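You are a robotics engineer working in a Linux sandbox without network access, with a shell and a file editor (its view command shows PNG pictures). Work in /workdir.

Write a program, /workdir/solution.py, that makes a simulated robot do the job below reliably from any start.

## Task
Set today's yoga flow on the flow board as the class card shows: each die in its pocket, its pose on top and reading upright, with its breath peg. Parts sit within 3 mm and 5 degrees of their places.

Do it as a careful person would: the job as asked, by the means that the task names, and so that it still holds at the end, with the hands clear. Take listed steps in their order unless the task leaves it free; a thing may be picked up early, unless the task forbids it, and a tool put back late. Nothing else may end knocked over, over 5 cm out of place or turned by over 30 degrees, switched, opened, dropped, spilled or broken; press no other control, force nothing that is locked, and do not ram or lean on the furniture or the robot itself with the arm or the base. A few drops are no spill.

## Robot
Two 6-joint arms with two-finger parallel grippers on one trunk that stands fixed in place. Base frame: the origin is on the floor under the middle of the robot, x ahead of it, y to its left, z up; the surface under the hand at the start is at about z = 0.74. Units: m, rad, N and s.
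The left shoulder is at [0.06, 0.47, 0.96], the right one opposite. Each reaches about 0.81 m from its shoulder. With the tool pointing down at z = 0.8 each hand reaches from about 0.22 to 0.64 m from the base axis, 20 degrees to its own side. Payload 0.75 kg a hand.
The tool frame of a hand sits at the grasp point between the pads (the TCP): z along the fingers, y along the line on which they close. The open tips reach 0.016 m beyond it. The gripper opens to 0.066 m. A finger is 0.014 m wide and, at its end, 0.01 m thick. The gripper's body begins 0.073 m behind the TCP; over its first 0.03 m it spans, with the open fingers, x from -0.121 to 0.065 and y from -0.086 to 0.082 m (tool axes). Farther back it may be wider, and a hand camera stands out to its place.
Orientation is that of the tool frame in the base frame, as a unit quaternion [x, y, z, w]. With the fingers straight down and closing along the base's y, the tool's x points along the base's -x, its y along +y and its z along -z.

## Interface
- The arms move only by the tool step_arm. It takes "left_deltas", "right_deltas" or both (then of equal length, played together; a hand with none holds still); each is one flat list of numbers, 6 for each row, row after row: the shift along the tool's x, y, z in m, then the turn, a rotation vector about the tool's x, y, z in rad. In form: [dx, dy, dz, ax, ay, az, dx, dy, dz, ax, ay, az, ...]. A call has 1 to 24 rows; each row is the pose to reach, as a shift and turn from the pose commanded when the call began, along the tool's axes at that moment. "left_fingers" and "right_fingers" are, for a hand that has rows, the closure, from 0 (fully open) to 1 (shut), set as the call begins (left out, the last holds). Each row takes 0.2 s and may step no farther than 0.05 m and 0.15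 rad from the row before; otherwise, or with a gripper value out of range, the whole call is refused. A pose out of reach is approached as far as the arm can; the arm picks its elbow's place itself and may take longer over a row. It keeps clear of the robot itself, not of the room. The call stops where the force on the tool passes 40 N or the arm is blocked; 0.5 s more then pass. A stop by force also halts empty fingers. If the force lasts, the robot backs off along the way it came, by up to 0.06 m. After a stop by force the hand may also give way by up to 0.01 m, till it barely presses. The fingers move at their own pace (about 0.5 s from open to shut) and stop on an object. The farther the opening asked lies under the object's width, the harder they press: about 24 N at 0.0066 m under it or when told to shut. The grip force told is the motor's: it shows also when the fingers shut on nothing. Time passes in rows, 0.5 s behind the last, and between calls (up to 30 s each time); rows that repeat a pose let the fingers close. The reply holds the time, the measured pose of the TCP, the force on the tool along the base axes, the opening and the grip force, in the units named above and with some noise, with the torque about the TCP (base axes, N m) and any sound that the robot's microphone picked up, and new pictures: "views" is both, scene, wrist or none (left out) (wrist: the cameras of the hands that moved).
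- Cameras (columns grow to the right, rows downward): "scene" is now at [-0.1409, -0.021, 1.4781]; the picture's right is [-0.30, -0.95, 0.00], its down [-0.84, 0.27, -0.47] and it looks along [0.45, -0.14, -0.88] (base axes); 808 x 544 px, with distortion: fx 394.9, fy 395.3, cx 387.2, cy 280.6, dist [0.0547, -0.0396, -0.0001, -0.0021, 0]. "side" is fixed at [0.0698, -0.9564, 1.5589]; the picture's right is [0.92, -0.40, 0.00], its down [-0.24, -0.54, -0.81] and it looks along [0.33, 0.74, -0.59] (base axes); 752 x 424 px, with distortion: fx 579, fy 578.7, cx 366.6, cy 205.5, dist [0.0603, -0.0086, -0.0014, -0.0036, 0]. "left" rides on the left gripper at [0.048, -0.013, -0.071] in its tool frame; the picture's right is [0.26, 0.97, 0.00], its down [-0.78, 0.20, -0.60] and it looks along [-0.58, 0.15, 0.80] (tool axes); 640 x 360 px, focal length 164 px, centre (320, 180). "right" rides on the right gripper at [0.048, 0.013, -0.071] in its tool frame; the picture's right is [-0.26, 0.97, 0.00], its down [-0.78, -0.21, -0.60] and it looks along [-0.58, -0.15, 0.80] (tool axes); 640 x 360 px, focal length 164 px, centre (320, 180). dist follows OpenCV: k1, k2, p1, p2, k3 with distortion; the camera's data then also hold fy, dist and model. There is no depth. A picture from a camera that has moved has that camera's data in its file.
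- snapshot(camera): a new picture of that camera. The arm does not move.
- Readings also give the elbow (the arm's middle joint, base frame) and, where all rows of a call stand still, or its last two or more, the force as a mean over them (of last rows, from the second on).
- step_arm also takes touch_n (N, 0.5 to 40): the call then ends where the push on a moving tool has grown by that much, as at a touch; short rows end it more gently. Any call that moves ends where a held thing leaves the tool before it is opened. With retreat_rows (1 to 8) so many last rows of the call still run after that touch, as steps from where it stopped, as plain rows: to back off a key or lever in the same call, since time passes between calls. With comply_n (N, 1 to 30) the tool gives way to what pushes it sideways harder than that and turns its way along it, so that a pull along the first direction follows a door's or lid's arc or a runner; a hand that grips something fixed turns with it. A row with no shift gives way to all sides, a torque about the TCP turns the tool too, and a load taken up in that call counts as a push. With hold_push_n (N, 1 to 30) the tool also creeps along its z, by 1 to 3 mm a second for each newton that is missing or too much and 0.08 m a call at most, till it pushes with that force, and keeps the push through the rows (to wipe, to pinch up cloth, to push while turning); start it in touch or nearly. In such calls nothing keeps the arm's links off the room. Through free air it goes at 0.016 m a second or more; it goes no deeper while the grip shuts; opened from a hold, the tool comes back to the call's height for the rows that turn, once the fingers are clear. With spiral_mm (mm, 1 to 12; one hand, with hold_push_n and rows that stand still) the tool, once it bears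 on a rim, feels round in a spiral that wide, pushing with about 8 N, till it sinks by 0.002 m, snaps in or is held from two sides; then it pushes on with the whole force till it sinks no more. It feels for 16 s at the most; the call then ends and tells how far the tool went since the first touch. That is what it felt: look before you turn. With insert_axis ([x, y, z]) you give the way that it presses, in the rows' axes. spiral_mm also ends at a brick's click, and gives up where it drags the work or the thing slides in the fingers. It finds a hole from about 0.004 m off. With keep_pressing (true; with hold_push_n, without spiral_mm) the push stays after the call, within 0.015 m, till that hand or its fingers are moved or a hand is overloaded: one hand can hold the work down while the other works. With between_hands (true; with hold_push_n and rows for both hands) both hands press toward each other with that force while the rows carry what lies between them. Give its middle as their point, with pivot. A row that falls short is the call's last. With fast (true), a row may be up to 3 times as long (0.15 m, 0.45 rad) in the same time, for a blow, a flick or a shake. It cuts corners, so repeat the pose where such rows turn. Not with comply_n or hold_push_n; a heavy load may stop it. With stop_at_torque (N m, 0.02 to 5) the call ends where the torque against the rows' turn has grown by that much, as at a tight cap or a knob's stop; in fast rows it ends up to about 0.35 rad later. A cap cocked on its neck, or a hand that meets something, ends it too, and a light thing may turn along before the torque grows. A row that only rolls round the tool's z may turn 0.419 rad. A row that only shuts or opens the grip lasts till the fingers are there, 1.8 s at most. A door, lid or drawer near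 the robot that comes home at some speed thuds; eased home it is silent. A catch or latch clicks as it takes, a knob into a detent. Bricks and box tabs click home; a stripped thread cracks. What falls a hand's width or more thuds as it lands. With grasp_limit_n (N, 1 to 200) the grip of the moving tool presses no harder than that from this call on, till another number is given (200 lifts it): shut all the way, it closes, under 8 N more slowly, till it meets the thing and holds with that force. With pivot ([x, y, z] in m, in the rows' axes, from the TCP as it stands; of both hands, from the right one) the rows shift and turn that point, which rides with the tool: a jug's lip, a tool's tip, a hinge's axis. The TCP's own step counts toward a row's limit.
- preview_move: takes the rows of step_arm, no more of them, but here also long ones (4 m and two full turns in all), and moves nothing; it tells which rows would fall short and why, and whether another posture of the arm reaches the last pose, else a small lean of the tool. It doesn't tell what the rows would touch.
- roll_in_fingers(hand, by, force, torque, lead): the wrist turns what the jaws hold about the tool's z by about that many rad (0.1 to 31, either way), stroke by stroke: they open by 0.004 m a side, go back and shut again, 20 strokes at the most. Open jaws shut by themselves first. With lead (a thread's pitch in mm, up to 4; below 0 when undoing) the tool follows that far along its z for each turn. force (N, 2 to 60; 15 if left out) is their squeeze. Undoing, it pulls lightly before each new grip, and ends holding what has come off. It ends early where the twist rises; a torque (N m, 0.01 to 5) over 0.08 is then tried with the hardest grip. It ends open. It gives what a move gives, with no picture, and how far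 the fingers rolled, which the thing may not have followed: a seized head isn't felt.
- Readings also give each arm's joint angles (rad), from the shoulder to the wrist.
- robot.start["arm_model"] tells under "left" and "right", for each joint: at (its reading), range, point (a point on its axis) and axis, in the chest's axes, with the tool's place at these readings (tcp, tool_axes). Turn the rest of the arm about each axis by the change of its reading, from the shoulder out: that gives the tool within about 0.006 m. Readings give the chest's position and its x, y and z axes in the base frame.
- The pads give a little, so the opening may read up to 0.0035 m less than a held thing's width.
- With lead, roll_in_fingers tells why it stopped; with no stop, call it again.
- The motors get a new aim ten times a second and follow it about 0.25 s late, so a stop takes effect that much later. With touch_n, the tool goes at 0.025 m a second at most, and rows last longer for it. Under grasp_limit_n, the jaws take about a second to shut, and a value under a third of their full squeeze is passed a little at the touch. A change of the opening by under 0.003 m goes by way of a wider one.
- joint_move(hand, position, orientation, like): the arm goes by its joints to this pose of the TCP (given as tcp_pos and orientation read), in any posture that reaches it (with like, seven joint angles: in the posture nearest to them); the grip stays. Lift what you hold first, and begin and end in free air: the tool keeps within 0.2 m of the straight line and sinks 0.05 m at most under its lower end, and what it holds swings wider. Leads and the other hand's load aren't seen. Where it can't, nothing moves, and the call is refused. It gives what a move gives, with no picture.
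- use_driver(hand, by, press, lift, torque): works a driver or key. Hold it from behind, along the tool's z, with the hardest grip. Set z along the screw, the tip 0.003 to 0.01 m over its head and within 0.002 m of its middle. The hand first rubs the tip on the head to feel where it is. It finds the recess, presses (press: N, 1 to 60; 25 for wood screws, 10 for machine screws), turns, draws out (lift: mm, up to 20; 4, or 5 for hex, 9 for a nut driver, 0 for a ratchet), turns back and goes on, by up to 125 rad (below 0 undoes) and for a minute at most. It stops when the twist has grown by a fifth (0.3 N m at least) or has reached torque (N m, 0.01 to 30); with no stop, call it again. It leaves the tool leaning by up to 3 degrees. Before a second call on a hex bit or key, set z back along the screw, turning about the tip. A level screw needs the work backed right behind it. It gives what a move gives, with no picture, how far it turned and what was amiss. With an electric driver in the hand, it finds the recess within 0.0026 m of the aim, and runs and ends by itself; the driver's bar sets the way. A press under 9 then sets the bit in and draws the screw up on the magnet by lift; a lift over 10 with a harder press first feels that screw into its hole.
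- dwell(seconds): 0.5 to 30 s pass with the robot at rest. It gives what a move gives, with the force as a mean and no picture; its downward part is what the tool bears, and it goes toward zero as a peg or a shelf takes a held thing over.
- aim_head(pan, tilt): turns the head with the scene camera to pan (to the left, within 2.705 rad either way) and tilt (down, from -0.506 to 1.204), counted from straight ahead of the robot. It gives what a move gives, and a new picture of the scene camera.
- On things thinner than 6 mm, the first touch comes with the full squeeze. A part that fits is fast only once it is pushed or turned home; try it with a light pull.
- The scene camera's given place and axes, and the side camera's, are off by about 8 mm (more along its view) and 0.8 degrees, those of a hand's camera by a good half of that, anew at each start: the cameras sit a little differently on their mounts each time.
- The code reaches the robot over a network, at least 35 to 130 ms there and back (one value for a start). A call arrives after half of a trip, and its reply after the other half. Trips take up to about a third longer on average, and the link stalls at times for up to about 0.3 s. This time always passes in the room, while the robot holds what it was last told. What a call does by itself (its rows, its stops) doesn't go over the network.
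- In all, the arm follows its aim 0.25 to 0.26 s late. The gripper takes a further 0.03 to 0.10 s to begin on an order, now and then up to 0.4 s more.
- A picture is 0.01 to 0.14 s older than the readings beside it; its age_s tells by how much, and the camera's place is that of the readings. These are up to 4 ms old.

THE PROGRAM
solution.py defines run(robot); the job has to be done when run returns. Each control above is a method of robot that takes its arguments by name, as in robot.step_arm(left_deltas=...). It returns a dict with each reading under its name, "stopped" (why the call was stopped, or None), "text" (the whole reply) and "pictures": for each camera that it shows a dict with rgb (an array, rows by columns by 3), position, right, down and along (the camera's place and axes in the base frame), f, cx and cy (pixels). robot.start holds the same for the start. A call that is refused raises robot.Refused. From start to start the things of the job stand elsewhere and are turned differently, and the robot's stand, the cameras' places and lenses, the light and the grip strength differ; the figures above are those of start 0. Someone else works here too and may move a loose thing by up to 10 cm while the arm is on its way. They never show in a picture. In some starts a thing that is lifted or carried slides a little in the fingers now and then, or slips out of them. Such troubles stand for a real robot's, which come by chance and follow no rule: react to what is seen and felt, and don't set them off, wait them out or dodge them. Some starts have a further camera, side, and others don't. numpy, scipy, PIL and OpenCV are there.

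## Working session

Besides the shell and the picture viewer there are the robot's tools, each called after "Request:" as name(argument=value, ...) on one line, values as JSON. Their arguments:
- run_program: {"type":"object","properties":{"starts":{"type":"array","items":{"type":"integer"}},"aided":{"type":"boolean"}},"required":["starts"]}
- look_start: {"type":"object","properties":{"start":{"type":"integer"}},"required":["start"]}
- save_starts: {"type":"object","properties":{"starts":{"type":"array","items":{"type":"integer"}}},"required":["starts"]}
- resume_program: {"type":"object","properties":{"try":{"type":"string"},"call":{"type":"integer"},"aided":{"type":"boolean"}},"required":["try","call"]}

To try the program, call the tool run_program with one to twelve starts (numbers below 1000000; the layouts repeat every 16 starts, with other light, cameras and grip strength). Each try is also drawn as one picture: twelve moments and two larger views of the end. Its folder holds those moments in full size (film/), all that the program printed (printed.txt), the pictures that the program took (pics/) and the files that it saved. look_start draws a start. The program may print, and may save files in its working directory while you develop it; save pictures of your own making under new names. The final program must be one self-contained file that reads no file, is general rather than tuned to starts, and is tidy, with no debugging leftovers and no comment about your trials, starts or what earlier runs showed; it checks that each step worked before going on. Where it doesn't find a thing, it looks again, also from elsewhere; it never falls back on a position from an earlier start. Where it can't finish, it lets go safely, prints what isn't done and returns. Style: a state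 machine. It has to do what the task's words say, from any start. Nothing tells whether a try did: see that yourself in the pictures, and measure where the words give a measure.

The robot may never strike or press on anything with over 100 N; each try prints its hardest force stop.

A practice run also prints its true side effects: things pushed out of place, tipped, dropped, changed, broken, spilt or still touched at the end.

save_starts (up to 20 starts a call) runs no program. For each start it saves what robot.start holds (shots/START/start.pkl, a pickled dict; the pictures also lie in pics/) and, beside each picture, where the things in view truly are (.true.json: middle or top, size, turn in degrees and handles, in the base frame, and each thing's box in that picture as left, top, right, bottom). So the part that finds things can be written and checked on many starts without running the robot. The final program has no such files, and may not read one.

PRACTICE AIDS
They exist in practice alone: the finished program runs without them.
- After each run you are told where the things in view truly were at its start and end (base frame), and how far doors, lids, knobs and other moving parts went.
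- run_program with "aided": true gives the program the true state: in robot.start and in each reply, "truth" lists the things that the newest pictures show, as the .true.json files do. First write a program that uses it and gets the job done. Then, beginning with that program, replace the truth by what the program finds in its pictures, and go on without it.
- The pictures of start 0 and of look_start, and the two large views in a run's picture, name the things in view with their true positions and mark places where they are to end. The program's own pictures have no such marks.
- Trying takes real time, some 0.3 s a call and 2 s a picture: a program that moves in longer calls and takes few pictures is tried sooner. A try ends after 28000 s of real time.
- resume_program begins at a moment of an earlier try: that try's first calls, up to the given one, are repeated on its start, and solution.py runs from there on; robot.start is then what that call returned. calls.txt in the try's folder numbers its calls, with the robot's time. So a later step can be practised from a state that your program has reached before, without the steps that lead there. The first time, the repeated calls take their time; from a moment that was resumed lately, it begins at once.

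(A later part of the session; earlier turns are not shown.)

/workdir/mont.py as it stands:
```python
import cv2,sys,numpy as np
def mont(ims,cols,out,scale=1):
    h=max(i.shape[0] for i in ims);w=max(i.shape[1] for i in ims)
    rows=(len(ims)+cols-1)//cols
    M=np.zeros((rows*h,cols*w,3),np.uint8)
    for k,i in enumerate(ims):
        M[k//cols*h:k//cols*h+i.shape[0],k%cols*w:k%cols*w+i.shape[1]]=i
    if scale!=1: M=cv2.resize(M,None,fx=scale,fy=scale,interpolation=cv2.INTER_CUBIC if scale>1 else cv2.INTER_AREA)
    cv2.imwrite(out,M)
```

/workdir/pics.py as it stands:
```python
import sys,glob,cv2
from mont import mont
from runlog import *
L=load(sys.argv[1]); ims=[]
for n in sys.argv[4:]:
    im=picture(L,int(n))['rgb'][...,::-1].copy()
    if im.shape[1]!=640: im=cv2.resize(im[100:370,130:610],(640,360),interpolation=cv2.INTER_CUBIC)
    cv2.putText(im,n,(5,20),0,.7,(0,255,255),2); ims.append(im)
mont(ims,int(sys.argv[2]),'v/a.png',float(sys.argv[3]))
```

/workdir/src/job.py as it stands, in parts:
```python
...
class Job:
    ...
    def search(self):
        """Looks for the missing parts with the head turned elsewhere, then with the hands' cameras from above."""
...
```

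Request:
run_program(starts=[29,36,33,28], aided=true)

```text
start 29: the program ran to its end; ended at 788 s after 400 calls; force stops 0; side effects: none; picture: runs/013_start29/film.png
truly, at the start (base frame, m): flow board middle [0.587, 0.199, 0.753], turned -80.0 degrees; green pose die middle [0.333, 0.191, 0.76], turned -88.0 degrees; purple pose die middle [0.369, 0.364, 0.76], turned -45.0 degrees; red pose die middle [0.423, 0.205, 0.76], turned -145.0 degrees; yellow pose die middle [0.428, 0.284, 0.76], turned -62.0 degrees; teal pose die middle [0.322, 0.266, 0.76], turned -9.0 degrees; black pose die middle [0.44, 0.108, 0.76], turned -6.0 degrees; blue breath peg middle [0.44, 0.033, 0.755], turned 92.0 degrees; orange breath peg middle [0.516, -0.052, 0.755], turned 178.0 degrees; orange breath peg middle [0.307, 0.104, 0.755], turned 94.0 degrees; blue breath peg middle [0.371, 0.047, 0.755], turned -30.0 degrees; blue breath peg middle [0.638, -0.059, 0.755], turned 105.0 degrees; orange breath peg middle [0.385, -0.128, 0.755], turned -130.0 degrees; peg holder middle [0.395, -0.05, 0.75], turned -90.0 degrees; white petal middle [0.429, 0.589, 0.784], turned -90.0 degrees
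truly, at the end (base frame, m): flow board middle [0.587, 0.199, 0.753], turned -80.0 degrees; green pose die middle [0.573, 0.369, 0.774], turned -80.0 degrees; purple pose die middle [0.585, 0.303, 0.774], turned -80.0 degrees; red pose die middle [0.596, 0.235, 0.774], turned -80.0 degrees; yellow pose die middle [0.608, 0.169, 0.774], turned -79.0 degrees; teal pose die middle [0.62, 0.102, 0.774], turned -80.0 degrees; black pose die middle [0.632, 0.035, 0.774], turned -79.0 degrees; blue breath peg middle [0.565, 0.092, 0.77], turned 169.0 degrees; orange breath peg middle [0.541, 0.226, 0.77], turned -42.0 degrees; orange breath peg middle [0.529, 0.293, 0.77], turned -149.0 degrees; blue breath peg middle [0.517, 0.359, 0.77], turned 32.0 degrees; blue breath peg middle [0.553, 0.159, 0.77], turned -137.0 degrees; orange breath peg middle [0.577, 0.025, 0.77], turned -99.0 degrees; white petal middle [0.429, 0.589, 0.784], turned -90.0 degrees; white petal middle [0.429, 0.645, 0.784], turned -90.0 degrees; white petal middle [0.429, 0.701, 0.784], turned -90.0 degrees
APPROACH: the green die is not where it was
The flow is set.
VERDICT ok
calls 400 t 787.7 real 782 cpu 154

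start 36: the program ran to its end; ended at 1244 s after 630 calls; force stops 0; side effects: none; picture: runs/013_start36/film.png
truly, at the start (base frame, m): flow board middle [0.614, 0.211, 0.753], turned 93.0 degrees; green pose die middle [0.378, 0.05, 0.76], turned -58.0 degrees; purple pose die middle [0.361, 0.361, 0.76], turned -171.0 degrees; red pose die middle [0.434, 0.194, 0.76], turned 169.0 degrees; yellow pose die middle [0.45, 0.281, 0.76], turned 47.0 degrees; teal pose die middle [0.465, 0.358, 0.76], turned 9.0 degrees; black pose die middle [0.489, 0.037, 0.76], turned 0.0 degrees; blue breath peg middle [0.499, -0.087, 0.755], turned -171.0 degrees; orange breath peg middle [0.332, -0.121, 0.755], turned -180.0 degrees; orange breath peg middle [0.311, 0.004, 0.755], turned 76.0 degrees; blue breath peg middle [0.496, -0.131, 0.755], turned -50.0 degrees; blue breath peg middle [0.562, -0.077, 0.755], turned -72.0 degrees; orange breath peg middle [0.494, 0.205, 0.755], turned -7.0 degrees; peg holder middle [0.395, -0.05, 0.75], turned -90.0 degrees; white petal middle [0.43, 0.589, 0.784], turned -90.0 degrees; white petal middle [0.515, 0.617, 0.784], turned -90.0 degrees
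truly, at the end (base frame, m): flow board middle [0.613, 0.211, 0.753], turned 93.0 degrees; green pose die middle [0.605, 0.041, 0.774], turned 93.0 degrees; purple pose die middle [0.602, 0.108, 0.774], turned 93.0 degrees; red pose die middle [0.599, 0.176, 0.774], turned 93.0 degrees; yellow pose die middle [0.596, 0.244, 0.774], turned 93.0 degrees; teal pose die middle [0.593, 0.312, 0.774], turned 92.0 degrees; black pose die middle [0.59, 0.38, 0.774], turned 92.0 degrees; blue breath peg middle [0.652, 0.247, 0.77], turned -101.0 degrees; orange breath peg middle [0.655, 0.179, 0.77], turned -141.0 degrees; orange breath peg middle [0.658, 0.111, 0.77], turned 35.0 degrees; blue breath peg middle [0.662, 0.043, 0.77], turned 146.0 degrees; blue breath peg middle [0.648, 0.315, 0.77], turned -10.0 degrees; orange breath peg middle [0.645, 0.383, 0.77], turned 91.0 degrees; white petal middle [0.43, 0.589, 0.784], turned -90.0 degrees; white petal middle [0.43, 0.645, 0.784], turned -90.0 degrees; white petal middle [0.43, 0.701, 0.784], turned -90.0 degrees
INSERT: the blue peg does not go into hole 1
The flow is set.
VERDICT ok
calls 630 t 1243.6 real 1225 cpu 227

start 33: the program ran to its end; ended at 1092 s after 604 calls; force stops 0; side effects: none; picture: runs/013_start33/film.png
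truly, at the start (base frame, m): flow board middle [0.585, 0.192, 0.753], turned -84.0 degrees; green pose die middle [0.389, 0.059, 0.76], turned -87.0 degrees; purple pose die middle [0.356, 0.176, 0.76], turned -154.0 degrees; red pose die middle [0.434, 0.147, 0.76], turned -158.0 degrees; yellow pose die middle [0.425, 0.366, 0.76], turned 151.0 degrees; teal pose die middle [0.402, 0.253, 0.76], turned -5.0 degrees; black pose die middle [0.447, 0.08, 0.76], turned 0.0 degrees; blue breath peg middle [0.305, 0.011, 0.755], turned -102.0 degrees; orange breath peg middle [0.384, -0.119, 0.755], turned 39.0 degrees; orange breath peg middle [0.633, -0.098, 0.755], turned 64.0 degrees; blue breath peg middle [0.544, -0.131, 0.755], turned 96.0 degrees; blue breath peg middle [0.45, 0.03, 0.755], turned -23.0 degrees; orange breath peg middle [0.336, 0.07, 0.755], turned -110.0 degrees; peg holder middle [0.395, -0.05, 0.75], turned -90.0 degrees; white petal middle [0.429, 0.589, 0.784], turned -90.0 degrees
truly, at the end (base frame, m): flow board middle [0.583, 0.193, 0.753], turned -84.0 degrees; green pose die middle [0.583, 0.363, 0.774], turned -85.0 degrees; purple pose die middle [0.59, 0.295, 0.774], turned -85.0 degrees; red pose die middle [0.597, 0.228, 0.774], turned -84.0 degrees; yellow pose die middle [0.603, 0.16, 0.774], turned -84.0 degrees; teal pose die middle [0.609, 0.093, 0.774], turned -85.0 degrees; black pose die middle [0.615, 0.025, 0.774], turned -85.0 degrees; blue breath peg middle [0.527, 0.358, 0.77], turned -32.0 degrees; orange breath peg middle [0.541, 0.223, 0.77], turned 104.0 degrees; orange breath peg middle [0.56, 0.019, 0.77], turned 58.0 degrees; blue breath peg middle [0.553, 0.087, 0.77], turned 101.0 degrees; blue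 breath peg middle [0.547, 0.155, 0.77], turned 22.0 degrees; orange breath peg middle [0.534, 0.29, 0.77], turned -56.0 degrees; white petal middle [0.429, 0.589, 0.784], turned -90.0 degrees; white petal middle [0.429, 0.645, 0.784], turned -90.0 degrees; white petal middle [0.429, 0.701, 0.784], turned -90.0 degrees
INSERT: the orange peg does not go into hole 3
INSERT: the black die does not go into pocket 6
CARRY: the left arm stopped: stopped in row 9 (left hand): the held thing left the tool; the commanded pose is now the measured one
INSERT: the black die does not go into pocket 6
The flow is set.
VERDICT ok
calls 604 t 1091.7 real 1152 cpu 211

start 28: the program ran to its end; ended at 1505 s after 609 calls; force stops 0; side effects: none; picture: runs/013_start28/film.png
truly, at the start (base frame, m): flow board middle [0.597, 0.189, 0.753], turned -88.0 degrees; green pose die middle [0.329, 0.068, 0.76], turned -57.0 degrees; purple pose die middle [0.401, 0.426, 0.76], turned -158.0 degrees; red pose die middle [0.468, 0.137, 0.76], turned 178.0 degrees; yellow pose die middle [0.48, 0.326, 0.76], turned -23.0 degrees; teal pose die middle [0.396, 0.226, 0.76], turned -28.0 degrees; black pose die middle [0.406, 0.105, 0.76], turned 0.0 degrees; blue breath peg middle [0.506, -0.104, 0.755], turned 69.0 degrees; orange breath peg middle [0.45, -0.135, 0.755], turned 0.0 degrees; orange breath peg middle [0.402, -0.135, 0.755], turned -115.0 degrees; blue breath peg middle [0.493, 0.0, 0.755], turned 162.0 degrees; blue breath peg middle [0.467, 0.073, 0.755], turned -107.0 degrees; orange breath peg middle [0.329, 0.236, 0.755], turned -153.0 degrees; peg holder middle [0.395, -0.05, 0.75], turned -90.0 degrees; white petal middle [0.43, 0.589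, 0.784], turned -90.0 degrees; white petal middle [0.515, 0.617, 0.784], turned -90.0 degrees
truly, at the end (base frame, m): flow board middle [0.598, 0.188, 0.753], turned -88.0 degrees; green pose die middle [0.606, 0.359, 0.774], turned -87.0 degrees; purple pose die middle [0.609, 0.291, 0.774], turned -87.0 degrees; red pose die middle [0.612, 0.223, 0.774], turned -88.0 degrees; yellow pose die middle [0.615, 0.155, 0.774], turned -88.0 degrees; teal pose die middle [0.618, 0.087, 0.774], turned -87.0 degrees; black pose die middle [0.62, 0.019, 0.774], turned -88.0 degrees; blue breath peg middle [0.506, -0.104, 0.755], turned 69.0 degrees; orange breath peg middle [0.565, 0.017, 0.77], turned -95.0 degrees; orange breath peg middle [0.556, 0.221, 0.77], turned 1.0 degrees; blue breath peg middle [0.559, 0.153, 0.77], turned 130.0 degrees; blue breath peg middle [0.562, 0.085, 0.77], turned -156.0 degrees; orange breath peg middle [0.553, 0.289, 0.77], turned 177.0 degrees; white petal middle [0.43, 0.589, 0.784], turned -90.0 degrees; white petal middle [0.43, 0.645, 0.784], turned -90.0 degrees; white petal middle [0.43, 0.701, 0.784], turned -90.0 degrees
GRASP: the left arm stopped: stopped in row 4 (left hand): the held thing left the tool; the commanded pose is now the measured one
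APPROACH: the blue peg does not keep its place
CARRY: the left arm stopped: stopped in row 8 (left hand): the held thing left the tool; the commanded pose is now the measured one
APPROACH: the blue peg does not keep its place
APPROACH: the blue peg does not keep its place
APPROACH: the blue peg does not keep its place
APPROACH: the blue peg does not keep its place
APPROACH: the blue peg does not keep its place
APPROACH: the blue peg does not keep its place
APPROACH: the blue peg does not keep its place
Not done: hole 1
VERDICT [(1, 'blue breath peg')]
calls 609 t 1505.0 real 1225 cpu 221
```

```bash
cd /workdir; grep -n -B14 -A3 'keep its place' runs/013_start28/trace.txt | head -120 | cut -c1-200
```

```text
269-      glide #302 lag [ 1.3 -0.9  0.8] z 793.8
270-      glide #303 lag [ 0.8 -0.7  1.3] z 788.4
271-    board #304 0.47/130 loc [ 3.  -0.7  0.6] off [ 1.  -2.4 -1.4] [ 0. -0. -0.] F [-1.6, 0.1, 2.2] H [ 3.5 -0.3 12.2] d [-0.5  0.   1.2] [-0.1 -0.9  0. ] s0.78
272-insert #306 t=615 ->CHECK 
273-    locate #307 [-0.4 -0.8 -1.2] [  0.   0.  10.]
274-    board #307 0.67/316 loc [ 2.2 -1.   0.3] off [ 0.2 -0.5 -0.8] [-0.2  0.6 -0. ] F [0.6, -0.9, -2.0] s0.78
275-check #307 t=615 ->SURVEY True
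276-survey #311 t=624 ->CHOOSE yel blu board [ 628.8  193.8] -86.8 spots 9
277-choose #311 t=624 ->APPROACH =========== hole 1 blue at [ 535.8 -100.   760.7]
278-    locate #314 [ 5.6 -2.7  0.6] [-0. -0. 10.]
279-    locate #320 [-6.8  2.9 -0.3] [-0. -0. 10.]
280-    locate #326 [ 6.6 -3.4  0.1] [-0. -0. 10.]
281-    locate #332 [-6.8  3.9 -0.2] [-0. -0. 10.]
282-    locate #338 [ 7.2 -3.6  0.1] [-0. -0. 10.]
283:  !! approach #338 the blue peg does not keep its place
284-recover #340 t=720 ->SURVEY 
285-survey #344 t=731 ->CHOOSE yel blu board [ 628.8  193.8] -86.8 spots 9
286-choose #344 t=731 ->APPROACH =========== pocket 4 yellow at [ 518.1  325.2  760. ]
--
309-      glide #368 lag [ 0.3  1.5  0.1] z 791.6
310-      glide #369 lag [ 0.8  1.   1.3] z 785.7
311-    board #370 0.61/263 loc [-0.9 -1.   0.7] off [ 0.7 -0.4  0.4] [ 0.2  0.3  0. ] F [-3.3, 3.2, 2.2] H [ 2.7 -0.6 12.1] d [-0.2 -0.2  0.4] [ 0.5 -0.2  0.1] s0.83
312-insert #372 t=789 ->CHECK 
313-    locate #373 [ 1.2  0.  -0. ] [-0.2  1.  -0.1]
314-    board #373 0.73/418 loc [-0.1 -0.6  1.3] off [ 0.1 -0.4 -0.6] [-0.2  0.7 -0.1] F [-0.2, 0.3, -2.2] s0.83
315-check #373 t=789 ->SURVEY True
316-survey #377 t=799 ->CHOOSE blu board [ 628.8  193.8] -86.8 spots 9
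317-choose #377 t=799 ->APPROACH =========== hole 1 blue at [ 541.7 -103.   761. ]
318-    locate #380 [-7.2  3.   0.1] [ 0. -0. 10.]
319-    locate #386 [ 7.1 -3.5 -0.3] [-0. -0. 10.]
320-    locate #392 [-6.9  3.7  0. ] [-0.  0. 10.]
321-    locate #398 [ 6.6 -3.3  0.4] [-0. -0. 10.]
322-    locate #404 [-6.6  3.2 -0.2] [-0. -0. 10.]
323:  !! approach #404 the blue peg does not keep its place
324-recover #406 t=888 ->SURVEY 
325-survey #410 t=898 ->CHOOSE blu board [ 628.8  193.8] -86.8 spots 9
326-choose #410 t=898 ->APPROACH =========== hole 1 blue at [534.8 -99.9 761. ]
327-    locate #413 [ 7.7 -3.7 -0.1] [-0. -0. 10.]
328-    locate #419 [-7.3  3.7 -0.1] [ 0. -0. 10.]
329-    locate #425 [ 6.5 -2.9  0.2] [-0. -0. 10.]
330-    locate #431 [-7.   3.2 -0. ] [  0.   0.  10.]
331-    locate #437 [ 6.7 -3.6  0.1] [-0. -0. 10.]
332:  !! approach #437 the blue peg does not keep its place
333-recover #439 t=990 ->SURVEY 
334-survey #443 t=1001 ->CHOOSE blu board [ 628.8  193.8] -86.8 spots 9
335-choose #443 t=1001 ->APPROACH =========== hole 1 blue at [ 541.4 -103.2  761.2]
336-    locate #446 [-7.2  4.2 -0.2] [ 0. -0. 10.]
337-    locate #452 [ 8.2 -4.  -0.2] [-0. -0. 10.]
338-    locate #458 [-7.8  3.1  0.1] [-0.  0. 10.]
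339-    locate #464 [ 6.8 -3.4  0.2] [-0. -0. 10.]
340-    locate #470 [-6.5  4.  -0.6] [  0.   0.  10.]
341:  !! approach #470 the blue peg does not keep its place
342-recover #472 t=1092 ->SURVEY 
343-survey #476 t=1101 ->CHOOSE blu board [ 628.8  193.8] -86.8 spots 9
344-choose #476 t=1101 ->APPROACH =========== hole 1 blue at [534.9 -99.3 760.5]
345-    locate #479 [ 5.6 -4.   0.9] [-0. -0. 10.]
346-    locate #485 [-6.2  4.1 -0.3] [  0.   0.  10.]
347-    locate #491 [ 6.6 -3.7  0.4] [-0. -0. 10.]
348-    locate #497 [-6.1  3.4 -0.7] [ 0. -0. 10.]
349-    locate #503 [ 6.8 -3.5  0.4] [-0. -0. 10.]
350:  !! approach #503 the blue peg does not keep its place
351-recover #505 t=1192 ->SURVEY 
352-survey #509 t=1204 ->CHOOSE blu board [ 628.8  193.8] -86.8 spots 9
353-choose #509 t=1204 ->APPROACH =========== hole 1 blue at [ 541.7 -102.9  761.3]
354-    locate #512 [-7.   3.4 -0.3] [  0.   0.  10.]
355-    locate #518 [ 7.7 -3.9 -0.1] [-0. -0. 10.]
356-    locate #524 [-7.8  3.8  0.1] [  0.   0.  10.]
357-    locate #530 [ 6.8 -3.7 -0. ] [-0. -0. 10.]
358-    locate #536 [-6.9  4.   0. ] [ 0. -0. 10.]
359:  !! approach #536 the blue peg does not keep its place
360-recover #538 t=1292 ->SURVEY 
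361-survey #542 t=1302 ->CHOOSE blu board [ 628.8  193.8] -86.8 spots 9
362-choose #542 t=1302 ->APPROACH =========== hole 1 blue at [534.5 -99.4 761. ]
363-    locate #545 [ 6.  -4.4  0. ] [-0. -0. 10.]
364-    locate #551 [-5.4  3.9 -0.3] [ 0. -0. 10.]
365-    locate #557 [ 6.6 -3.2  0.5] [-0. -0. 10.]
366-    locate #563 [-5.9  3.4 -1. ] [ 0. -0. 10.]
367-    locate #569 [ 6.9 -3.8  0.6] [-0. -0. 10.]
368:  !! approach #569 the blue peg does not keep its place
369-recover #571 t=1393 ->SURVEY 
370-survey #575 t=1404 ->CHOOSE blu board [ 628.8  193.8] -86.8 spots 9
371-choose #575 t=1404 ->APPROACH =========== hole 1 blue at [ 542.7 -103.4  760.8]
372-    locate #578 [-7.9  4.3  0.4] [ 0. -0. 10.]
373-    locate #584 [ 6.3 -4.   0.1] [-0. -0. 10.]
374-    locate #590 [-6.5  4.  -0.7] [-0.  0. 10.]
375-    locate #596 [ 6.7 -4.7  0.8] [-0. -0. 10.]
376-    locate #602 [-7.   4.  -0.3] [  0.   0.  10.]
377:  !! approach #602 the blue peg does not keep its place
378-recover #604 t=1492 ->SURVEY 
379-survey #608 t=1501 ->CHOOSE blu board [ 628.8  193.8] -86.8 spots 9
380-choose #608 t=1501 ->FINISH =========== hole 1 blue at [534.3 -99.9 761. ]
```

```bash
cd /workdir; awk '/=====/{buf=""} {buf=buf"\n"$0} /does not go into/{print buf}' runs/013_start33/trace.txt | cut -c1-190 | head -170
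```

```text
choose #125 t=261 ->APPROACH =========== hole 3 orange at [ 368.  -111.2  760.7]
    locate #128 [ 0.2  2.1 -0.1] [-0. -0. 10.]
approach #128 t=278 ->GRASP L(-63,30)@[ 367 -107  773] hold 0
      glide #129 lag [ 1.3 -0.5  2.1] z 775.4
      glide #131 lag [-0.3  0.3  0. ] z 824.7
    held #132 H [  5.2   0.2  14.6]  s0.94
grasp #132 t=283 ->CARRY w 16.4
    held #134 H [  5.5   0.1  13.8] d [ 0.4 -0.2 -0.8] [-0.2 -0.5  0.1] s0.85
carry #134 t=289 ->INSERT L(-69,26)@[ 525  232  791]
    board #134 0.76/193 loc [ 0.6  0.1  0.1] off [  2.1   0.6  52.7] [-0.4 -0.6 -0. ] F [4.9, -1.5, -1.5] s0.85
      glide #135 lag [-1.6 -2.8  0.8] z 810.8
    board #136 0.57/132 loc [ 0.5  0.2  0.2] off [-1.4 -3.1 19.7] [ 0.  0.  0.] F [-0.1, 0.2, 1.6] H [  5.5   0.1  14.1] d [-0.1  0.   0.3] [-0.1  0.   0.1] s0.89
      glide #137 lag [ 1.6 -0.8  6.3] z 801.9
    board #138 0.48/108 loc [ 0.4  0.4 -0.3] off [  2.    0.9  11.4] [-0.4 -0.1 -0. ] F [-2.5, 0.7, 8.3] H [  5.4   0.1  14.5] d [-0.1  0.   0.4] [ 0.1  0.8 -0.1] s0.95
      glide #139 lag [ 0.8  0.8 -0.3] z 809.6
      glide #140 lag [ 0.9 -2.   4.4] z 800.8
    board #141 0.43/99 loc [ 0.5  0.4 -0.9] off [-0.7  0.2 10.8] [-0.4 -0.1 -0. ] F [0.8, -0.5, 4.6] H [  5.4   0.   14.4] d [ 0.  -0.1 -0.1] [-0.  -0.4  0. ] s0.91
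      glide #142 lag [-0.1 -0.7 -0.6] z 809.8
      glide #143 lag [ 1.3 -0.2  6.6] z 801.8
    board #144 0.42/97 loc [ 0.7  0.3 -1. ] off [-0.3  1.6 12. ] [-0.3 -0.2 -0. ] F [-2.6, 1.8, 8.5] H [  5.4   0.1  14.3] d [ 0.1  0.  -0.1] [-0.   0.1  0. ] s0.97
      glide #145 lag [ 0.1  0.9 -1.7] z 808.1
      glide #146 lag [ 2.2 -1.   5.3] z 801.9
    board #147 0.43/99 loc [ 0.4  0.3 -0.9] off [  0.9   1.6  12. ] [-0.4 -0.4 -0. ] F [-2.3, 1.8, 5.4] H [  5.3   0.1  14.5] d [-0.1  0.   0.3] [-0.1  0.1  0. ] s0.95
      glide #148 lag [ 2.  -0.2 -0.2] z 810.5
      glide #149 lag [ 2.4 -0.6  4.8] z 801.8
    board #150 0.42/97 loc [ 0.4  0.4 -1. ] off [-1.5  1.6 12. ] [-0.5 -0.5 -0. ] F [-0.2, 1.6, 5.8] H [  5.4   0.   14.4] d [ 0.1 -0.  -0.2] [ 0.1 -0.2 -0.1] s0.96
      glide #151 lag [ 0.6 -0.1  0.4] z 811.4
      glide #152 lag [ 0.5 -0.4  5.2] z 801.9
    board #153 0.42/98 loc [ 0.4  0.4 -0.9] off [-2.4  1.8 12. ] [-0.4 -0.3 -0. ] F [-3.1, 1.9, 7.7] H [  5.4   0.1  14.4] d [-0.1  0.   0.1] [-0.   0.1  0. ] s0.95
      glide #154 lag [ 0.6  0.3  1. ] z 811.7
      glide #155 lag [ 1.5  1.   4.9] z 801.9
    board #156 0.46/111 loc [ 0.5  0.4 -1.1] off [-1.7  4.3 12.1] [-0.3 -0.2 -0. ] F [-3.7, 0.9, 8.3] H [  5.4   0.1  14.5] d [-0.  0.  0.] [ 0.1  0.  -0. ] s0.98
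      glide #157 lag [-0.1  0.4 -1. ] z 810.0
      glide #158 lag [-0.  -1.6  5. ] z 801.7
    board #159 0.61/143 loc [ 0.4  0.4 -0.9] off [-3.3 -1.1 11.8] [-0.7 -0.4 -0. ] F [-2.7, 1.7, 8.2] H [  5.5   0.1  14.3] d [ 0.1  0.  -0.1] [-0.1 -0.2  0.1] s0.92
      glide #160 lag [-0.1 -0.2 -0.1] z 810.6
      glide #161 lag [-0.4  0.4  5.1] z 802.0
    board #162 0.45/110 loc [ 0.4  0.4 -0.9] off [-1.7  3.4 12.1] [-0.3 -0.1 -0. ] F [-4.7, 2.9, 10.5] H [  5.3   0.1  14.5] d [-0.1  0.   0.2] [ 0.1  0.2 -0. ] s0.97
      glide #163 lag [ 0.8  0.5  0.5] z 811.4
      glide #164 lag [ 0.6 -0.3  4.7] z 801.7
    board #165 0.45/109 loc [ 0.3  0.4 -1. ] off [-2.1  2.4 11.9] [-0.1 -0.4 -0. ] F [-3.4, 2.8, 8.9] H [  5.3   0.1  14.5] d [-0.  0. -0.] [-0.2  0.1  0.1] s0.97
      glide #166 lag [ 0.3  0.4 -0.7] z 810.3
      glide #167 lag [-1.2 -0.7  5.2] z 801.7
    board #168 0.43/100 loc [ 0.5  0.2 -1.1] off [-2.9  0.4 12. ] [-0.3 -0.1 -0. ] F [-5.2, 3.2, 10.5] H [  5.4   0.2  14.5] d [ 0.  0.  0.] [-0.  0.  0.] s0.94
      glide #169 lag [-0.2  0.7 -0.6] z 809.9
      glide #170 lag [ 0.8 -0.3  5.1] z 801.7
    board #171 0.45/106 loc [ 0.4  0.4 -1.1] off [  0.3   3.   12. ] [-0.4 -0.1 -0. ] F [-3.9, 2.4, 9.7] H [  5.4   0.   14.4] d [ 0.  -0.1 -0.1] [ 0.1 -0.2 -0. ] s0.97
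      glide #172 lag [ 0.5  0.9 -0.3] z 810.4
      glide #173 lag [ 2.1 -1.6  4.2] z 800.9
    board #174 0.54/121 loc [ 0.2  0.6 -0.5] off [-0.6 -0.5 10.6] [-0.7 -0.2 -0. ] F [1.2, -0.9, 2.9] H [  5.4   0.1  14.4] d [-0.  0.  0.] [-0.  -0.4  0. ] s0.91
      glide #175 lag [ 0.5 -0.7  1.7] z 812.4
      glide #176 lag [ 1.6 -0.3  5.2] z 801.8
    board #177 0.65/152 loc [ 0.6  0.6 -0.7] off [  0.1   1.6  11.7] [-0.4 -0.  -0. ] F [-3.3, 2.0, 8.7] H [  5.4   0.1  14.5] d [-0.   0.1  0. ] [ 0.3  0.5 -0.2] s0.97
      glide #178 lag [ 0.4  0.7  0.9] z 811.5
  !! insert #178 the orange peg does not go into hole 3

choose #262 t=502 ->APPROACH =========== pocket 6 black at [ 431.6   88.7  759.9]
    locate #265 [ 0.3  0.9 -0.1] [-0.   0.  -0.5]
approach #265 t=515 ->GRASP L(-4,-15)@[ 439   89  771] hold 11
      glide #266 lag [-0.2  3.3 -1.6] z 769.2
      glide #268 lag [ 1.  -0.1 -1.9] z 817.1
    held #269 H [  4.6   0.2  10.9]  s0.80
grasp #269 t=520 ->CARRY w 39.2
    held #272 H [  3.7   0.1  12.3] d [-0.9 -0.1  1.4] [-0.  -1.  -0.3] s0.79
carry #272 t=528 ->SET_DOWN L(-165,45)@[ 344  136  779]
      glide #273 lag [-0.4  1.2 -0.7] z 778.0
    locate #276 [18.   4.6 -0.3] [-0.3  1.1 -0.2]
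set_down #276 t=534 ->APPROACH 
    locate #280 [ 1.3  1.1  0. ] [-0. -0. -0.]
approach #280 t=546 ->GRASP L(59,45)@[ 354  137  772] hold 27
      glide #281 lag [ 0.7  1.9 -1.2] z 770.5
      glide #283 lag [-1.4  1.2 -1.3] z 819.1
    held #284 H [  4.1   0.2  10.2]  s0.83
grasp #284 t=552 ->CARRY w 53.9
    held #287 H [  4.1   0.2  10.1] d [ 0.1  0.  -0. ] [-0. -0.  0.] s0.83
carry #287 t=559 ->INSERT L(-38,45)@[ 599   36  784]
    board #287 1.00/49 loc [ 0.4  0.8  0.5] off [-0.8  0.7 45.2] [ 0.2  0.9  0.1] F [-2.2, 2.3, 0.3] s0.83
      glide #288 lag [ 1.  -0.7 -1.4] z 803.1
    board #289 0.91/64 loc [ 0.8  0.5  0.5] off [ 0.4 -0.5 18.6] [-0.1  0.2 -0.3] F [-2.8, 1.6, 0.8] H [  4.1   0.2  10.2] d [-0.  0.  0.] [-0.  -0.  -0.1] s0.83
      glide #290 lag [ 0.9 -1.5  3.6] z 795.0
    board #291 0.65/34 loc [ 0.9  0.4  0.6] off [ 0.1 -0.8 10.3] [-0.1 -0.3 -0.1] F [-4.4, 4.8, 2.9] H [  4.1   0.2  10.2] d [-0. -0.  0.] [ 0.1 -0.   0.2] s0.83
      glide #292 lag [-0.1  0.4  0.5] z 805.9
      glide #293 lag [ 2.1 -1.1  5. ] z 795.2
    board #294 0.60/31 loc [ 1.   0.5  1. ] off [  0.7   0.4  10.2] [-0.  -0.3 -0.1] F [-3.5, 2.8, 2.8] H [  4.    0.2  10.3] d [-0.1  0.   0.1] [-0.  0. -0.] s0.82
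      glide #295 lag [-0.1  1.7 -4.2] z 800.0
      glide #296 lag [ 1.2 -0.3  4.8] z 795.3
    board #297 0.57/30 loc [ 1.   0.8  0.6] off [-0.6  0.1 10.7] [-0.1 -0.3  0.2] F [-3.2, 4.3, 4.3] H [  4.2   0.2  10.1] d [ 0.2 -0.  -0.2] [-0.1  0.3 -0. ] s0.82
      glide #298 lag [-0.7 -0.3 -2.4] z 802.1
      glide #299 lag [ 0.9 -1.3  5.2] z 795.1
    board #300 0.57/30 loc [ 0.8  0.9  0.8] off [-0.3  0.3 10.3] [-0.2 -0.3 -0.1] F [-4.2, 3.7, 2.5] H [  4.1   0.2  10.2] d [-0.1 -0.   0.1] [ 0.1 -0.2  0.1] s0.83
      glide #301 lag [-0.3  0.3 -1.6] z 802.3
      glide #302 lag [ 0.2 -1.6  6.7] z 797.0
    board #303 0.61/33 loc [ 0.8  0.6  0.7] off [-2.3 -0.  12.3] [-0.3 -0.5 -0. ] F [-4.4, 4.6, 5.1] H [  4.2   0.2  10.2] d [ 0.  0.  0.] [-0.   0.1 -0.1] s0.83
      glide #304 lag [ 0.2  0.1 -2.2] z 802.8
      glide #305 lag [ 0.9 -0.7  3.2] z 795.1
    board #306 0.60/31 loc [ 0.7  0.9  0.9] off [  0.5   0.2  10.1] [-0.1 -0.3 -0.1] F [-4.3, 2.4, 3.1] H [  4.1   0.2  10.1] d [-0.  0. -0.] [-0.  -0.1  0.2] s0.82
      glide #307 lag [-0.8  1.4 -4.2] z 801.8
      glide #308 lag [ 0.6 -1.6  5.7] z 796.0
    board #309 0.65/35 loc [ 0.7  0.8  0.8] off [-1.   0.8 11.2] [-0.2 -0.6  0.1] F [-2.7, 2.8, 3.6] H [  4.2   0.2  10.2] d [ 0. -0.  0.] [ 0.   0.1 -0.1] s0.83
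      glide #310 lag [-0.4  0.2 -1.1] z 803.2
      glide #311 lag [ 1.5 -0.4  4.4] z 795.3
    board #312 0.58/31 loc [ 0.9  0.5  0.6] off [-0.4  0.4 10.7] [-0.6 -0.4  0. ] F [-4.7, 2.0, 3.7] H [  4.1   0.2  10.2] d [-0.1  0.   0.1] [-0.  -0.1  0. ] s0.83
      glide #313 lag [-0.4 -0.1 -2.1] z 802.8
      glide #314 lag [ 0.7 -1.5  3.5] z 793.6
    board #315 0.73/37 loc [ 1.   0.5  1. ] off [-0.  -0.1  8.5] [-0.5 -0.4  0.2] F [-2.6, 0.8, 1.5] H [  3.8   0.2  10.5] d [-0.3  0.   0.3] [ 0.1 -0.3  0. ] s0.82
      glide #316 lag [-0.4 -0.4 -3.7] z 800.4
      glide #317 lag [ 1.9 -1.3  6.1] z 795.1
    board #318 0.53/28 loc [ 0.3  0.5  0.5] off [  0.3   0.6  10.6] [-0.6 -0.7 -0. ] F [-3.7, 1.6, 4.6] H [  4.    0.2  10.3] d [ 0.2  0.  -0.2] [-0.1  0.3 -0.1] s0.83
      glide #319 lag [-1.   0.6 -0.6] z 802.5
      glide #320 lag [ 2.  -0.3  5.3] z 794.8
    board #321 0.66/35 loc [ 0.6  0.5  0.7] off [-0.1  0.2 10.1] [-0.2 -0.5 -0.1] F [-3.3, 2.7, 2.8] H [  4.    0.2  10.3] d [-0.  0. -0.] [-0.   0.   0.1] s0.82
      glide #322 lag [-1.4  0.5 -5.5] z 798.1
      glide #323 lag [ 2.  -1.1  5.6] z 795.6
    board #324 0.57/30 loc [ 0.5  0.5  0.4] off [  0.3   1.3  11.2] [-0.3 -0.6  0.2] F [-1.2, 0.5, 1.3] H [  4.    0.2  10.3] d [-0.  -0.   0.1] [ 0.   0.  -0.1] s0.82
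      glide #325 lag [-0.   1.7  0.3] z 804.3
      glide #326 lag [ 0.9 -1.9  6.8] z 797.1
    board #327 0.63/40 loc [ 0.6  1.   0.6] off [-2.9 -1.9 12.5] [-0.5 -0.7  0.1] F [-4.2, 3.7, 4.2] H [  4.1   0.2  10.2] d [ 0.1 -0.  -0.2] [-0.  -0.2  0. ] s0.83
      glide #328 lag [-1.7 -0.8 -3.7] z 801.4
      glide #329 lag [ 2.   1.   4.8] z 797.1
    board #330 0.55/35 loc [ 0.3  0.2  0.3] off [  1.8   3.9  12.7] [-0.1 -0.8  0.2] F [-4.9, 4.2, 4.4] H [  4.1   0.2  10.3] d [-0.1  0.   0.2] [-0.   0.3 -0.2] s0.83
      glide #331 lag [-0.3  0.2 -0. ] z 806.2
  !! insert #331 the black die does not go into pocket 6

choose #372 t=698 ->APPROACH =========== pocket 6 black at [ 396.2  172.7  760.1]
    locate #374 [ 0.2  1.8  0.1] [ 0.  -0.  -1.3]
approach #374 t=714 ->GRASP L(80,45)@[ 395  169  772] hold 27
      glide #375 lag [-2.1  0.8 -0.5] z 771.3
      glide #377 lag [ 0.4 -1.4 -0.7] z 820.3
    held #378 H [  3.5   0.2  11.5]  s0.80
grasp #378 t=720 ->CARRY w 53.8
    held #381 H [  3.6   0.2  11.5] d [ 0.  -0.  -0.1] [-0.1 -0.4  0.2] s0.82
carry #381 t=728 ->INSERT L(-39,45)@[ 597   37  785]
    board #381 1.00/50 loc [ 0.6  0.7  1.1] off [-1.2  0.9 48.8] [-0.3 -0.3 -0.3] F [0.0, -0.5, 0.3] s0.82
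      glide #382 lag [-1.1  0.6 -1.3] z 804.4
    board #383 0.88/63 loc [ 0.1  0.8  0.6] off [-0.8  0.6 19.2] [ 0.3  0.2 -0.4] F [-3.8, 3.3, 0.7] H [  3.5   0.2  11.5] d [-0.1 -0.   0. ] [-0.  -0.2  0.1] s0.82
      glide #384 lag [ 0.5 -1.2  3.7] z 795.4
    board #385 0.55/29 loc [ 0.6  0.6  0.8] off [ 0.1 -1.2 10. ] [-0.1 -0.2 -0.4] F [-1.1, 1.5, 1.5] H [  3.5   0.2  11.5] d [-0.  0.  0.] [-0.   0.1  0.1] s0.82
      glide #386 lag [-0.6  0.3 -2.5] z 803.2
      glide #387 lag [ 1.4 -1.   4.4] z 795.0
    board #388 0.62/33 loc [ 0.7  0.7  0.8] off [ 0.8 -0.2  9.7] [-0.3 -0.5 -0.1] F [-2.8, 2.2, 3.5] H [  3.6   0.2  11.4] d [ 0.1 -0.1 -0.2] [ 0.1  0.2  0.1] s0.81
      glide #389 lag [ 0.5 -0.3 -0.1] z 804.5
      glide #390 lag [ 0.8 -1.4  5.6] z 795.6
    board #391 0.57/30 loc [ 0.7  0.8  0.6] off [-0.2 -1.1 10.4] [-0.4 -0.5  0. ] F [-0.1, 2.8, 2.3] H [  3.6   0.1  11.3] d [ 0.  -0.  -0.1] [ 0.1  0.   0.2] s0.81
      glide #392 lag [-1.1  0.2 -2.1] z 801.9
      glide #393 lag [ 0.4 -0.8  6.3] z 796.7
    board #394 0.61/33 loc [ 0.8  0.7  0.6] off [-0.6  1.4 11.5] [-0.2 -0.5 -0.1] F [-4.5, 3.1, 3.9] H [  3.6   0.2  11.4] d [-0.   0.   0.1] [-0.2  0.  -0.3] s0.82
      glide #395 lag [-1.2  0.7 -0.5] z 804.2
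      glide #396 lag [ 1.1 -1.   4.3] z 796.0
    board #397 0.63/34 loc [ 0.6  0.8  0.7] off [-0.7  0.2 10.7] [-0.  -0.4 -0.1] F [-2.9, 4.0, 3.3] H [  3.6   0.2  11.3] d [ 0.   0.  -0.1] [-0.1  0.1  0.1] s0.82
      glide #398 lag [-0.3 -0.1 -1.2] z 804.5
      glide #399 lag [ 1.2 -1.   4.2] z 795.3
    board #400 0.61/33 loc [ 0.6  0.7  0.7] off [  0.4   0.   10. ] [-0.2 -0.4 -0. ] F [-3.7, 2.2, 2.9] H [  3.6   0.2  11.3] d [ 0. -0.  0.] [-0.  -0.2 -0. ] s0.82
      glide #401 lag [ 0.6  0.7 -1.7] z 803.5
      glide #402 lag [ 1.6 -1.6  5.7] z 795.9
    board #403 0.59/32 loc [ 0.8  0.9  0.8] off [-0.4  0.3 10.5] [-0.4 -0.6  0. ] F [-2.1, 3.8, 2.6] H [  3.6   0.2  11.3] d [-0.  -0.  -0.1] [ 0.   0.3 -0. ] s0.82
      glide #404 lag [-1.  -0.8 -1.5] z 802.8
      glide #405 lag [ 1.9 -1.   4.5] z 795.6
    board #406 0.61/33 loc [ 0.5  0.7  0.9] off [-0.3  0.2 10.1] [-0.1 -0.2 -0.3] F [-3.9, 2.9, 2.9] H [  3.6   0.2  11.4] d [-0.1  0.1  0.1] [-0.1 -0.3 -0. ] s0.82
      glide #407 lag [-0.7  0.  -4.9] z 800.2
      glide #408 lag [ 0.5 -2.2  5.9] z 796.5
    board #409 0.65/35 loc [ 0.8  1.   0.6] off [-1.1 -0.8 11.3] [-0.4 -0.3  0.2] F [-0.2, 1.4, 2.2] H [  3.7   0.1  11.3] d [ 0.1 -0.1 -0.1] [ 0.2  0.1  0.2] s0.82
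      glide #410 lag [-0.9 -0.1 -2.7] z 801.9
      glide #411 lag [ 3.   0.   5.9] z 797.2
    board #412 0.55/30 loc [ 0.9  0.8  0.5] off [  0.4   2.7  12.1] [-0.5 -0.5  0.2] F [-5.4, 4.0, 4.8] H [  3.6   0.2  11.4] d [-0.1  0.1  0.1] [-0.1  0.1 -0.3] s0.82
      glide #413 lag [ 0.3 -0.1 -1.1] z 804.2
      glide #414 lag [ 1.8 -1.   3.4] z 795.5
    board #415 0.60/32 loc [ 0.7  0.7  0.7] off [-0.1 -0.7 10.2] [-0.2 -0.3 -0.1] F [-1.4, 2.6, 2.4] H [  3.5   0.2  11.4] d [-0.1  0.   0. ] [-0.1 -0.2  0.1] s0.82
      glide #416 lag [-0.8 -1.1 -0.4] z 805.7
      glide #417 lag [ 2.  -1.5  5.4] z 796.1
```

```bash
cd /workdir; cat > stats.py <<'E'
import sys,re,glob
for run in sorted(sum((glob.glob('runs/'+a) for a in sys.argv[1:]),[])):
    out=[]; cur=None
    for l in open(run+'/trace.txt'):
        if '=====' in l and 'APPROACH' in l: w=l.split('= ')[1].split(); cur=[w[0][0]+w[1]+w[2][:3]]; out.append(cur); hops=0
        elif cur is None: continue
        elif l.startswith('approach') and 'GRASP' in l: cur.append(re.search(r'[LR]\(.*?\)',l)[0]+('D' if int(l.split()[-1])>=24 else ''))
        elif l.startswith('carry'): cur[-1]+='>'+re.search(r'\(.*?\)',l)[0]; hops=-1
        elif l.startswith('    board') and ' H [' in l: hops+=1
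        elif l.startswith('insert'): cur.append('h%d'%hops)
        elif l.startswith('  !!') and l.split()[1] in 'approach grasp carry set_down insert check recover survey'.split(): cur.append('!!'+' '.join(l.split()[1:])[:60])
        elif l.startswith('check') and 'False' in l: cur.append('!!unseated')
    print(run); print('\n'.join('   '+' '.join(c) for c in out))
E
python3 stats.py '013_*'
```

```text
runs/013_start28
   p4yel L(67,30) !!grasp #31 the left arm stopped: stopped in row 4 (left hand)
   p1gre L(33,55)>(-119,-35) L(-120,15)>(3,16) h1
   p2pur L(22,0)>(92,0) h1
   p6bla L(-3,-15)>(15,55) L(-120,45)D>(-40,45) h1
   p5tea L(-117,-30)>(60,45) L(61,-30)>(-177,-37) h2
   h6ora R(139,40)>(47,37) h3
   h5blu L(10,30)>(-27,27) h1
   h2ora L(69,30)>(32,27) h1
   p3red L(-92,-15)>(45,55) L(45,15)>(-87,15) h1
   h3ora L(-53,40)>(62,36) h1
   h4blu L(-24,30)>(-57,27) h2
   h1blu !!approach #338 the blue peg does not keep its place
   p4yel L(-98,-30) !!carry #351 the left arm stopped: stopped in row 8 (left hand
   p4yel L(-97,-15)>(-177,-15) h1
   h1blu !!approach #404 the blue peg does not keep its place
   h1blu !!approach #437 the blue peg does not keep its place
   h1blu !!approach #470 the blue peg does not keep its place
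   h1blu !!approach #503 the blue peg does not keep its place
   h1blu !!approach #536 the blue peg does not keep its place
   h1blu !!approach #569 the blue peg does not keep its place
   h1blu !!approach #602 the blue peg does not keep its place
runs/013_start29
   p1gre L(2,45)>(0,-30) !!approach #46 the green die is not where it was
   p2pur L(-44,0)>(-79,0) h2
   p6bla L(-8,-15)>(-90,55) L(134,45)D>(-34,45) h3
   p5tea L(81,55)>(-29,-32) L(-119,45)>(-79,45) h1
   p4yel L(-62,30)>(-78,30) h2
   p3red L(-55,-30)>(-105,45) L(-105,15)>(-79,14) h1
   h5blu L(-96,30)>(-19,32) h3
   h2ora L(-89,30)>(25,27) h2
   h3ora L(-70,40)>(70,36) h3
   h6ora L(-64,30)>(-34,27) h6
   h1blu L(-125,30)>(-64,26) h1
   p1gre L(-90,15)>(-79,15) h1
   h4blu R(37,40)>(60,37) L(-97,30)>(-4,27) h2
runs/013_start33
   p1gre R(3,45)>(15,-30) L(-74,30)>(-83,30) h1
   p2pur L(-153,15)>(-83,15) h1
   h1blu L(-79,15)>(-9,11) h1
   h2ora L(-79,15)>(-24,13) h3
   h3ora L(-63,30)>(-69,26) !!insert #178 the orange peg does not go into hole 3
   h4blu L(-69,15)>(-24,12) h1
   p4yel L(-118,15)>(6,16) h1
   p3red L(-68,-15)>(-150,55) L(-150,15)>(-83,13) h1
   p6bla L(-4,-15)>(-165,45) L(59,45)D>(-38,45) !!insert #331 the black die does not go into pocket 6
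   p6bla L(80,45)D !!carry #347 the left arm stopped: stopped in row 9 (left hand
   h3ora L(68,30)>(20,26) h1
   p6bla L(80,45)D>(-39,45) !!insert #425 the black die does not go into pocket 6
   p6bla L(36,45)D>(-38,44) h11
   p5tea L(85,55)>(0,-33) L(0,30)>(4,30) h6
   h6ora R(70,40)>(65,36) h1
   h5blu R(-4,30)>(45,27) L(5,30)>(-39,26) h5
runs/013_start36
   h2ora L(14,40)>(-26,36) h3
   h3ora L(-70,30)>(-26,26) h1
   h4blu L(-52,40)>(18,36) h1
   h6ora L(-124,30)>(-26,26) h1
   p4yel L(-42,15)>(4,16) h1
   p5tea L(99,45)>(-75,-30) L(15,15)>(-86,15) h1
   p6bla L(-84,30)>(-59,30) R(29,-30)>(0,45) L(0,15)>(-85,15) h1
   p3red L(78,45)>(-75,-30) L(-75,30)>(-85,30) h1
   h5blu R(66,30)>(30,27) L(-95,15)>(3,12) h4
   h1blu R(89,30)>(30,27) L(-135,50)>(90,48) L(87,50)>(90,47) L(-148,50)>(89,47) L(86,50)>(90,47) L(88,50)>(89,48) L(89,50)>(90,47) L(87,50)>(90,48) L(86,50)>(90,47) L(-154,50)>(90,47) L(-146,50)>(90,47) L(-148,50)>(90,47) L(87,50)>(-26,48) !!insert #516 the blue peg does not go into hole 1
   h1blu L(22,50)>(-26,49) h6
   p1gre L(33,45)>(-105,-30) L(29,45)D>(-41,46) h1
   p2pur L(99,30)>(4,31) h5
```

```bash
cd /workdir; python3 pics.py 013_start33 3 .8 138 141 144 153 174 287 291 315 330; awk '/=====/{buf=""} {buf=buf"\n"$0} /does not go into/{print buf}' runs/013_start36/trace.txt | grep -v glide | cut -c1-150 | head -40
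```

```text
choose #296 t=634 ->APPROACH =========== hole 1 blue at [ 506.1 -130.   761. ]
    locate #299 [-2.5  2.6 -0.6] [-0.  0. 10.]
approach #299 t=647 ->GRASP R(89,30)@[ 504 -130  773] hold 0
    held #303 H [ 3.  -0.3 10.3]  s0.99
grasp #303 t=652 ->CARRY w 16.3
    held #305 H [ 3.1 -0.2 10.7] d [ 0.1  0.   0.4] [ 0.3 -0.9 -0.2] s0.82
carry #305 t=658 ->SET_DOWN R(30,27)@[ 323   94  772]
    locate #309 [-0.4 -0.4 -0.3] [  0.   0.  10.]
set_down #309 t=664 ->APPROACH 
    locate #315 [-2.2 -4.9  0.5] [  0.   0.  10.]
approach #315 t=682 ->GRASP L(-135,50)@[ 327   95  772] hold 0
    held #319 H [ 1.9  0.1  8. ]  s1.09
grasp #319 t=688 ->CARRY w 16.6
    held #323 H [ 2.1  0.1  7.7] d [ 0.2  0.  -0.3] [ 0.1 -0.6 -0.1] s0.86
carry #323 t=702 ->SET_DOWN L(90,48)@[ 410  210  768]
    locate #327 [ 0.4  0.1  0. ] [ 0. -0. 10.]
set_down #327 t=709 ->APPROACH 
    locate #329 [ 0.1 -0.   0.2] [ 0. -0. 10.]
approach #329 t=710 ->GRASP L(87,50)@[ 410  209  772] hold 0
    held #333 H [ 2.7  0.1  8.9]  s0.87
grasp #333 t=716 ->CARRY w 16.4
    held #335 H [ 2.8  0.   8.9] d [ 0. -0. -0.] [-0.1 -0.6  0.1] s0.89
carry #335 t=719 ->SET_DOWN L(90,47)@[ 410  210  769]
    locate #339 [-0.2 -0.1 -0.1] [ 0. -0. 10.]
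set_down #339 t=726 ->APPROACH 
    locate #343 [-1.1 -3.8 -0.3] [  0.   0.  10.]
approach #343 t=739 ->GRASP L(-148,50)@[ 414  214  772] hold 0
    held #347 H [ 1.5  0.   9. ]  s0.93
grasp #347 t=744 ->CARRY w 16.6
    held #351 H [ 1.7  0.1  9. ] d [ 0.1  0.1 -0. ] [-0.  -0.1  0. ] s0.88
carry #351 t=758 ->SET_DOWN L(89,47)@[ 410  209  768]
    locate #355 [ 0.1 -0.4  0.1] [ 0. -0. 10.]
set_down #355 t=764 ->APPROACH 
    locate #357 [ 0.2 -0.3 -0. ] [ 0. -0. 10.]
approach #357 t=766 ->GRASP L(86,50)@[ 410  208  772] hold 0
    held #361 H [ 2.4  0.   8.6]  s0.86
grasp #361 t=772 ->CARRY w 16.4
    held #363 H [ 2.3  0.1  8.8] d [-0.   0.   0.3] [ 0.  -0.4 -0.1] s0.88
carry #363 t=775 ->SET_DOWN L(90,47)@[ 410  210  769]
```

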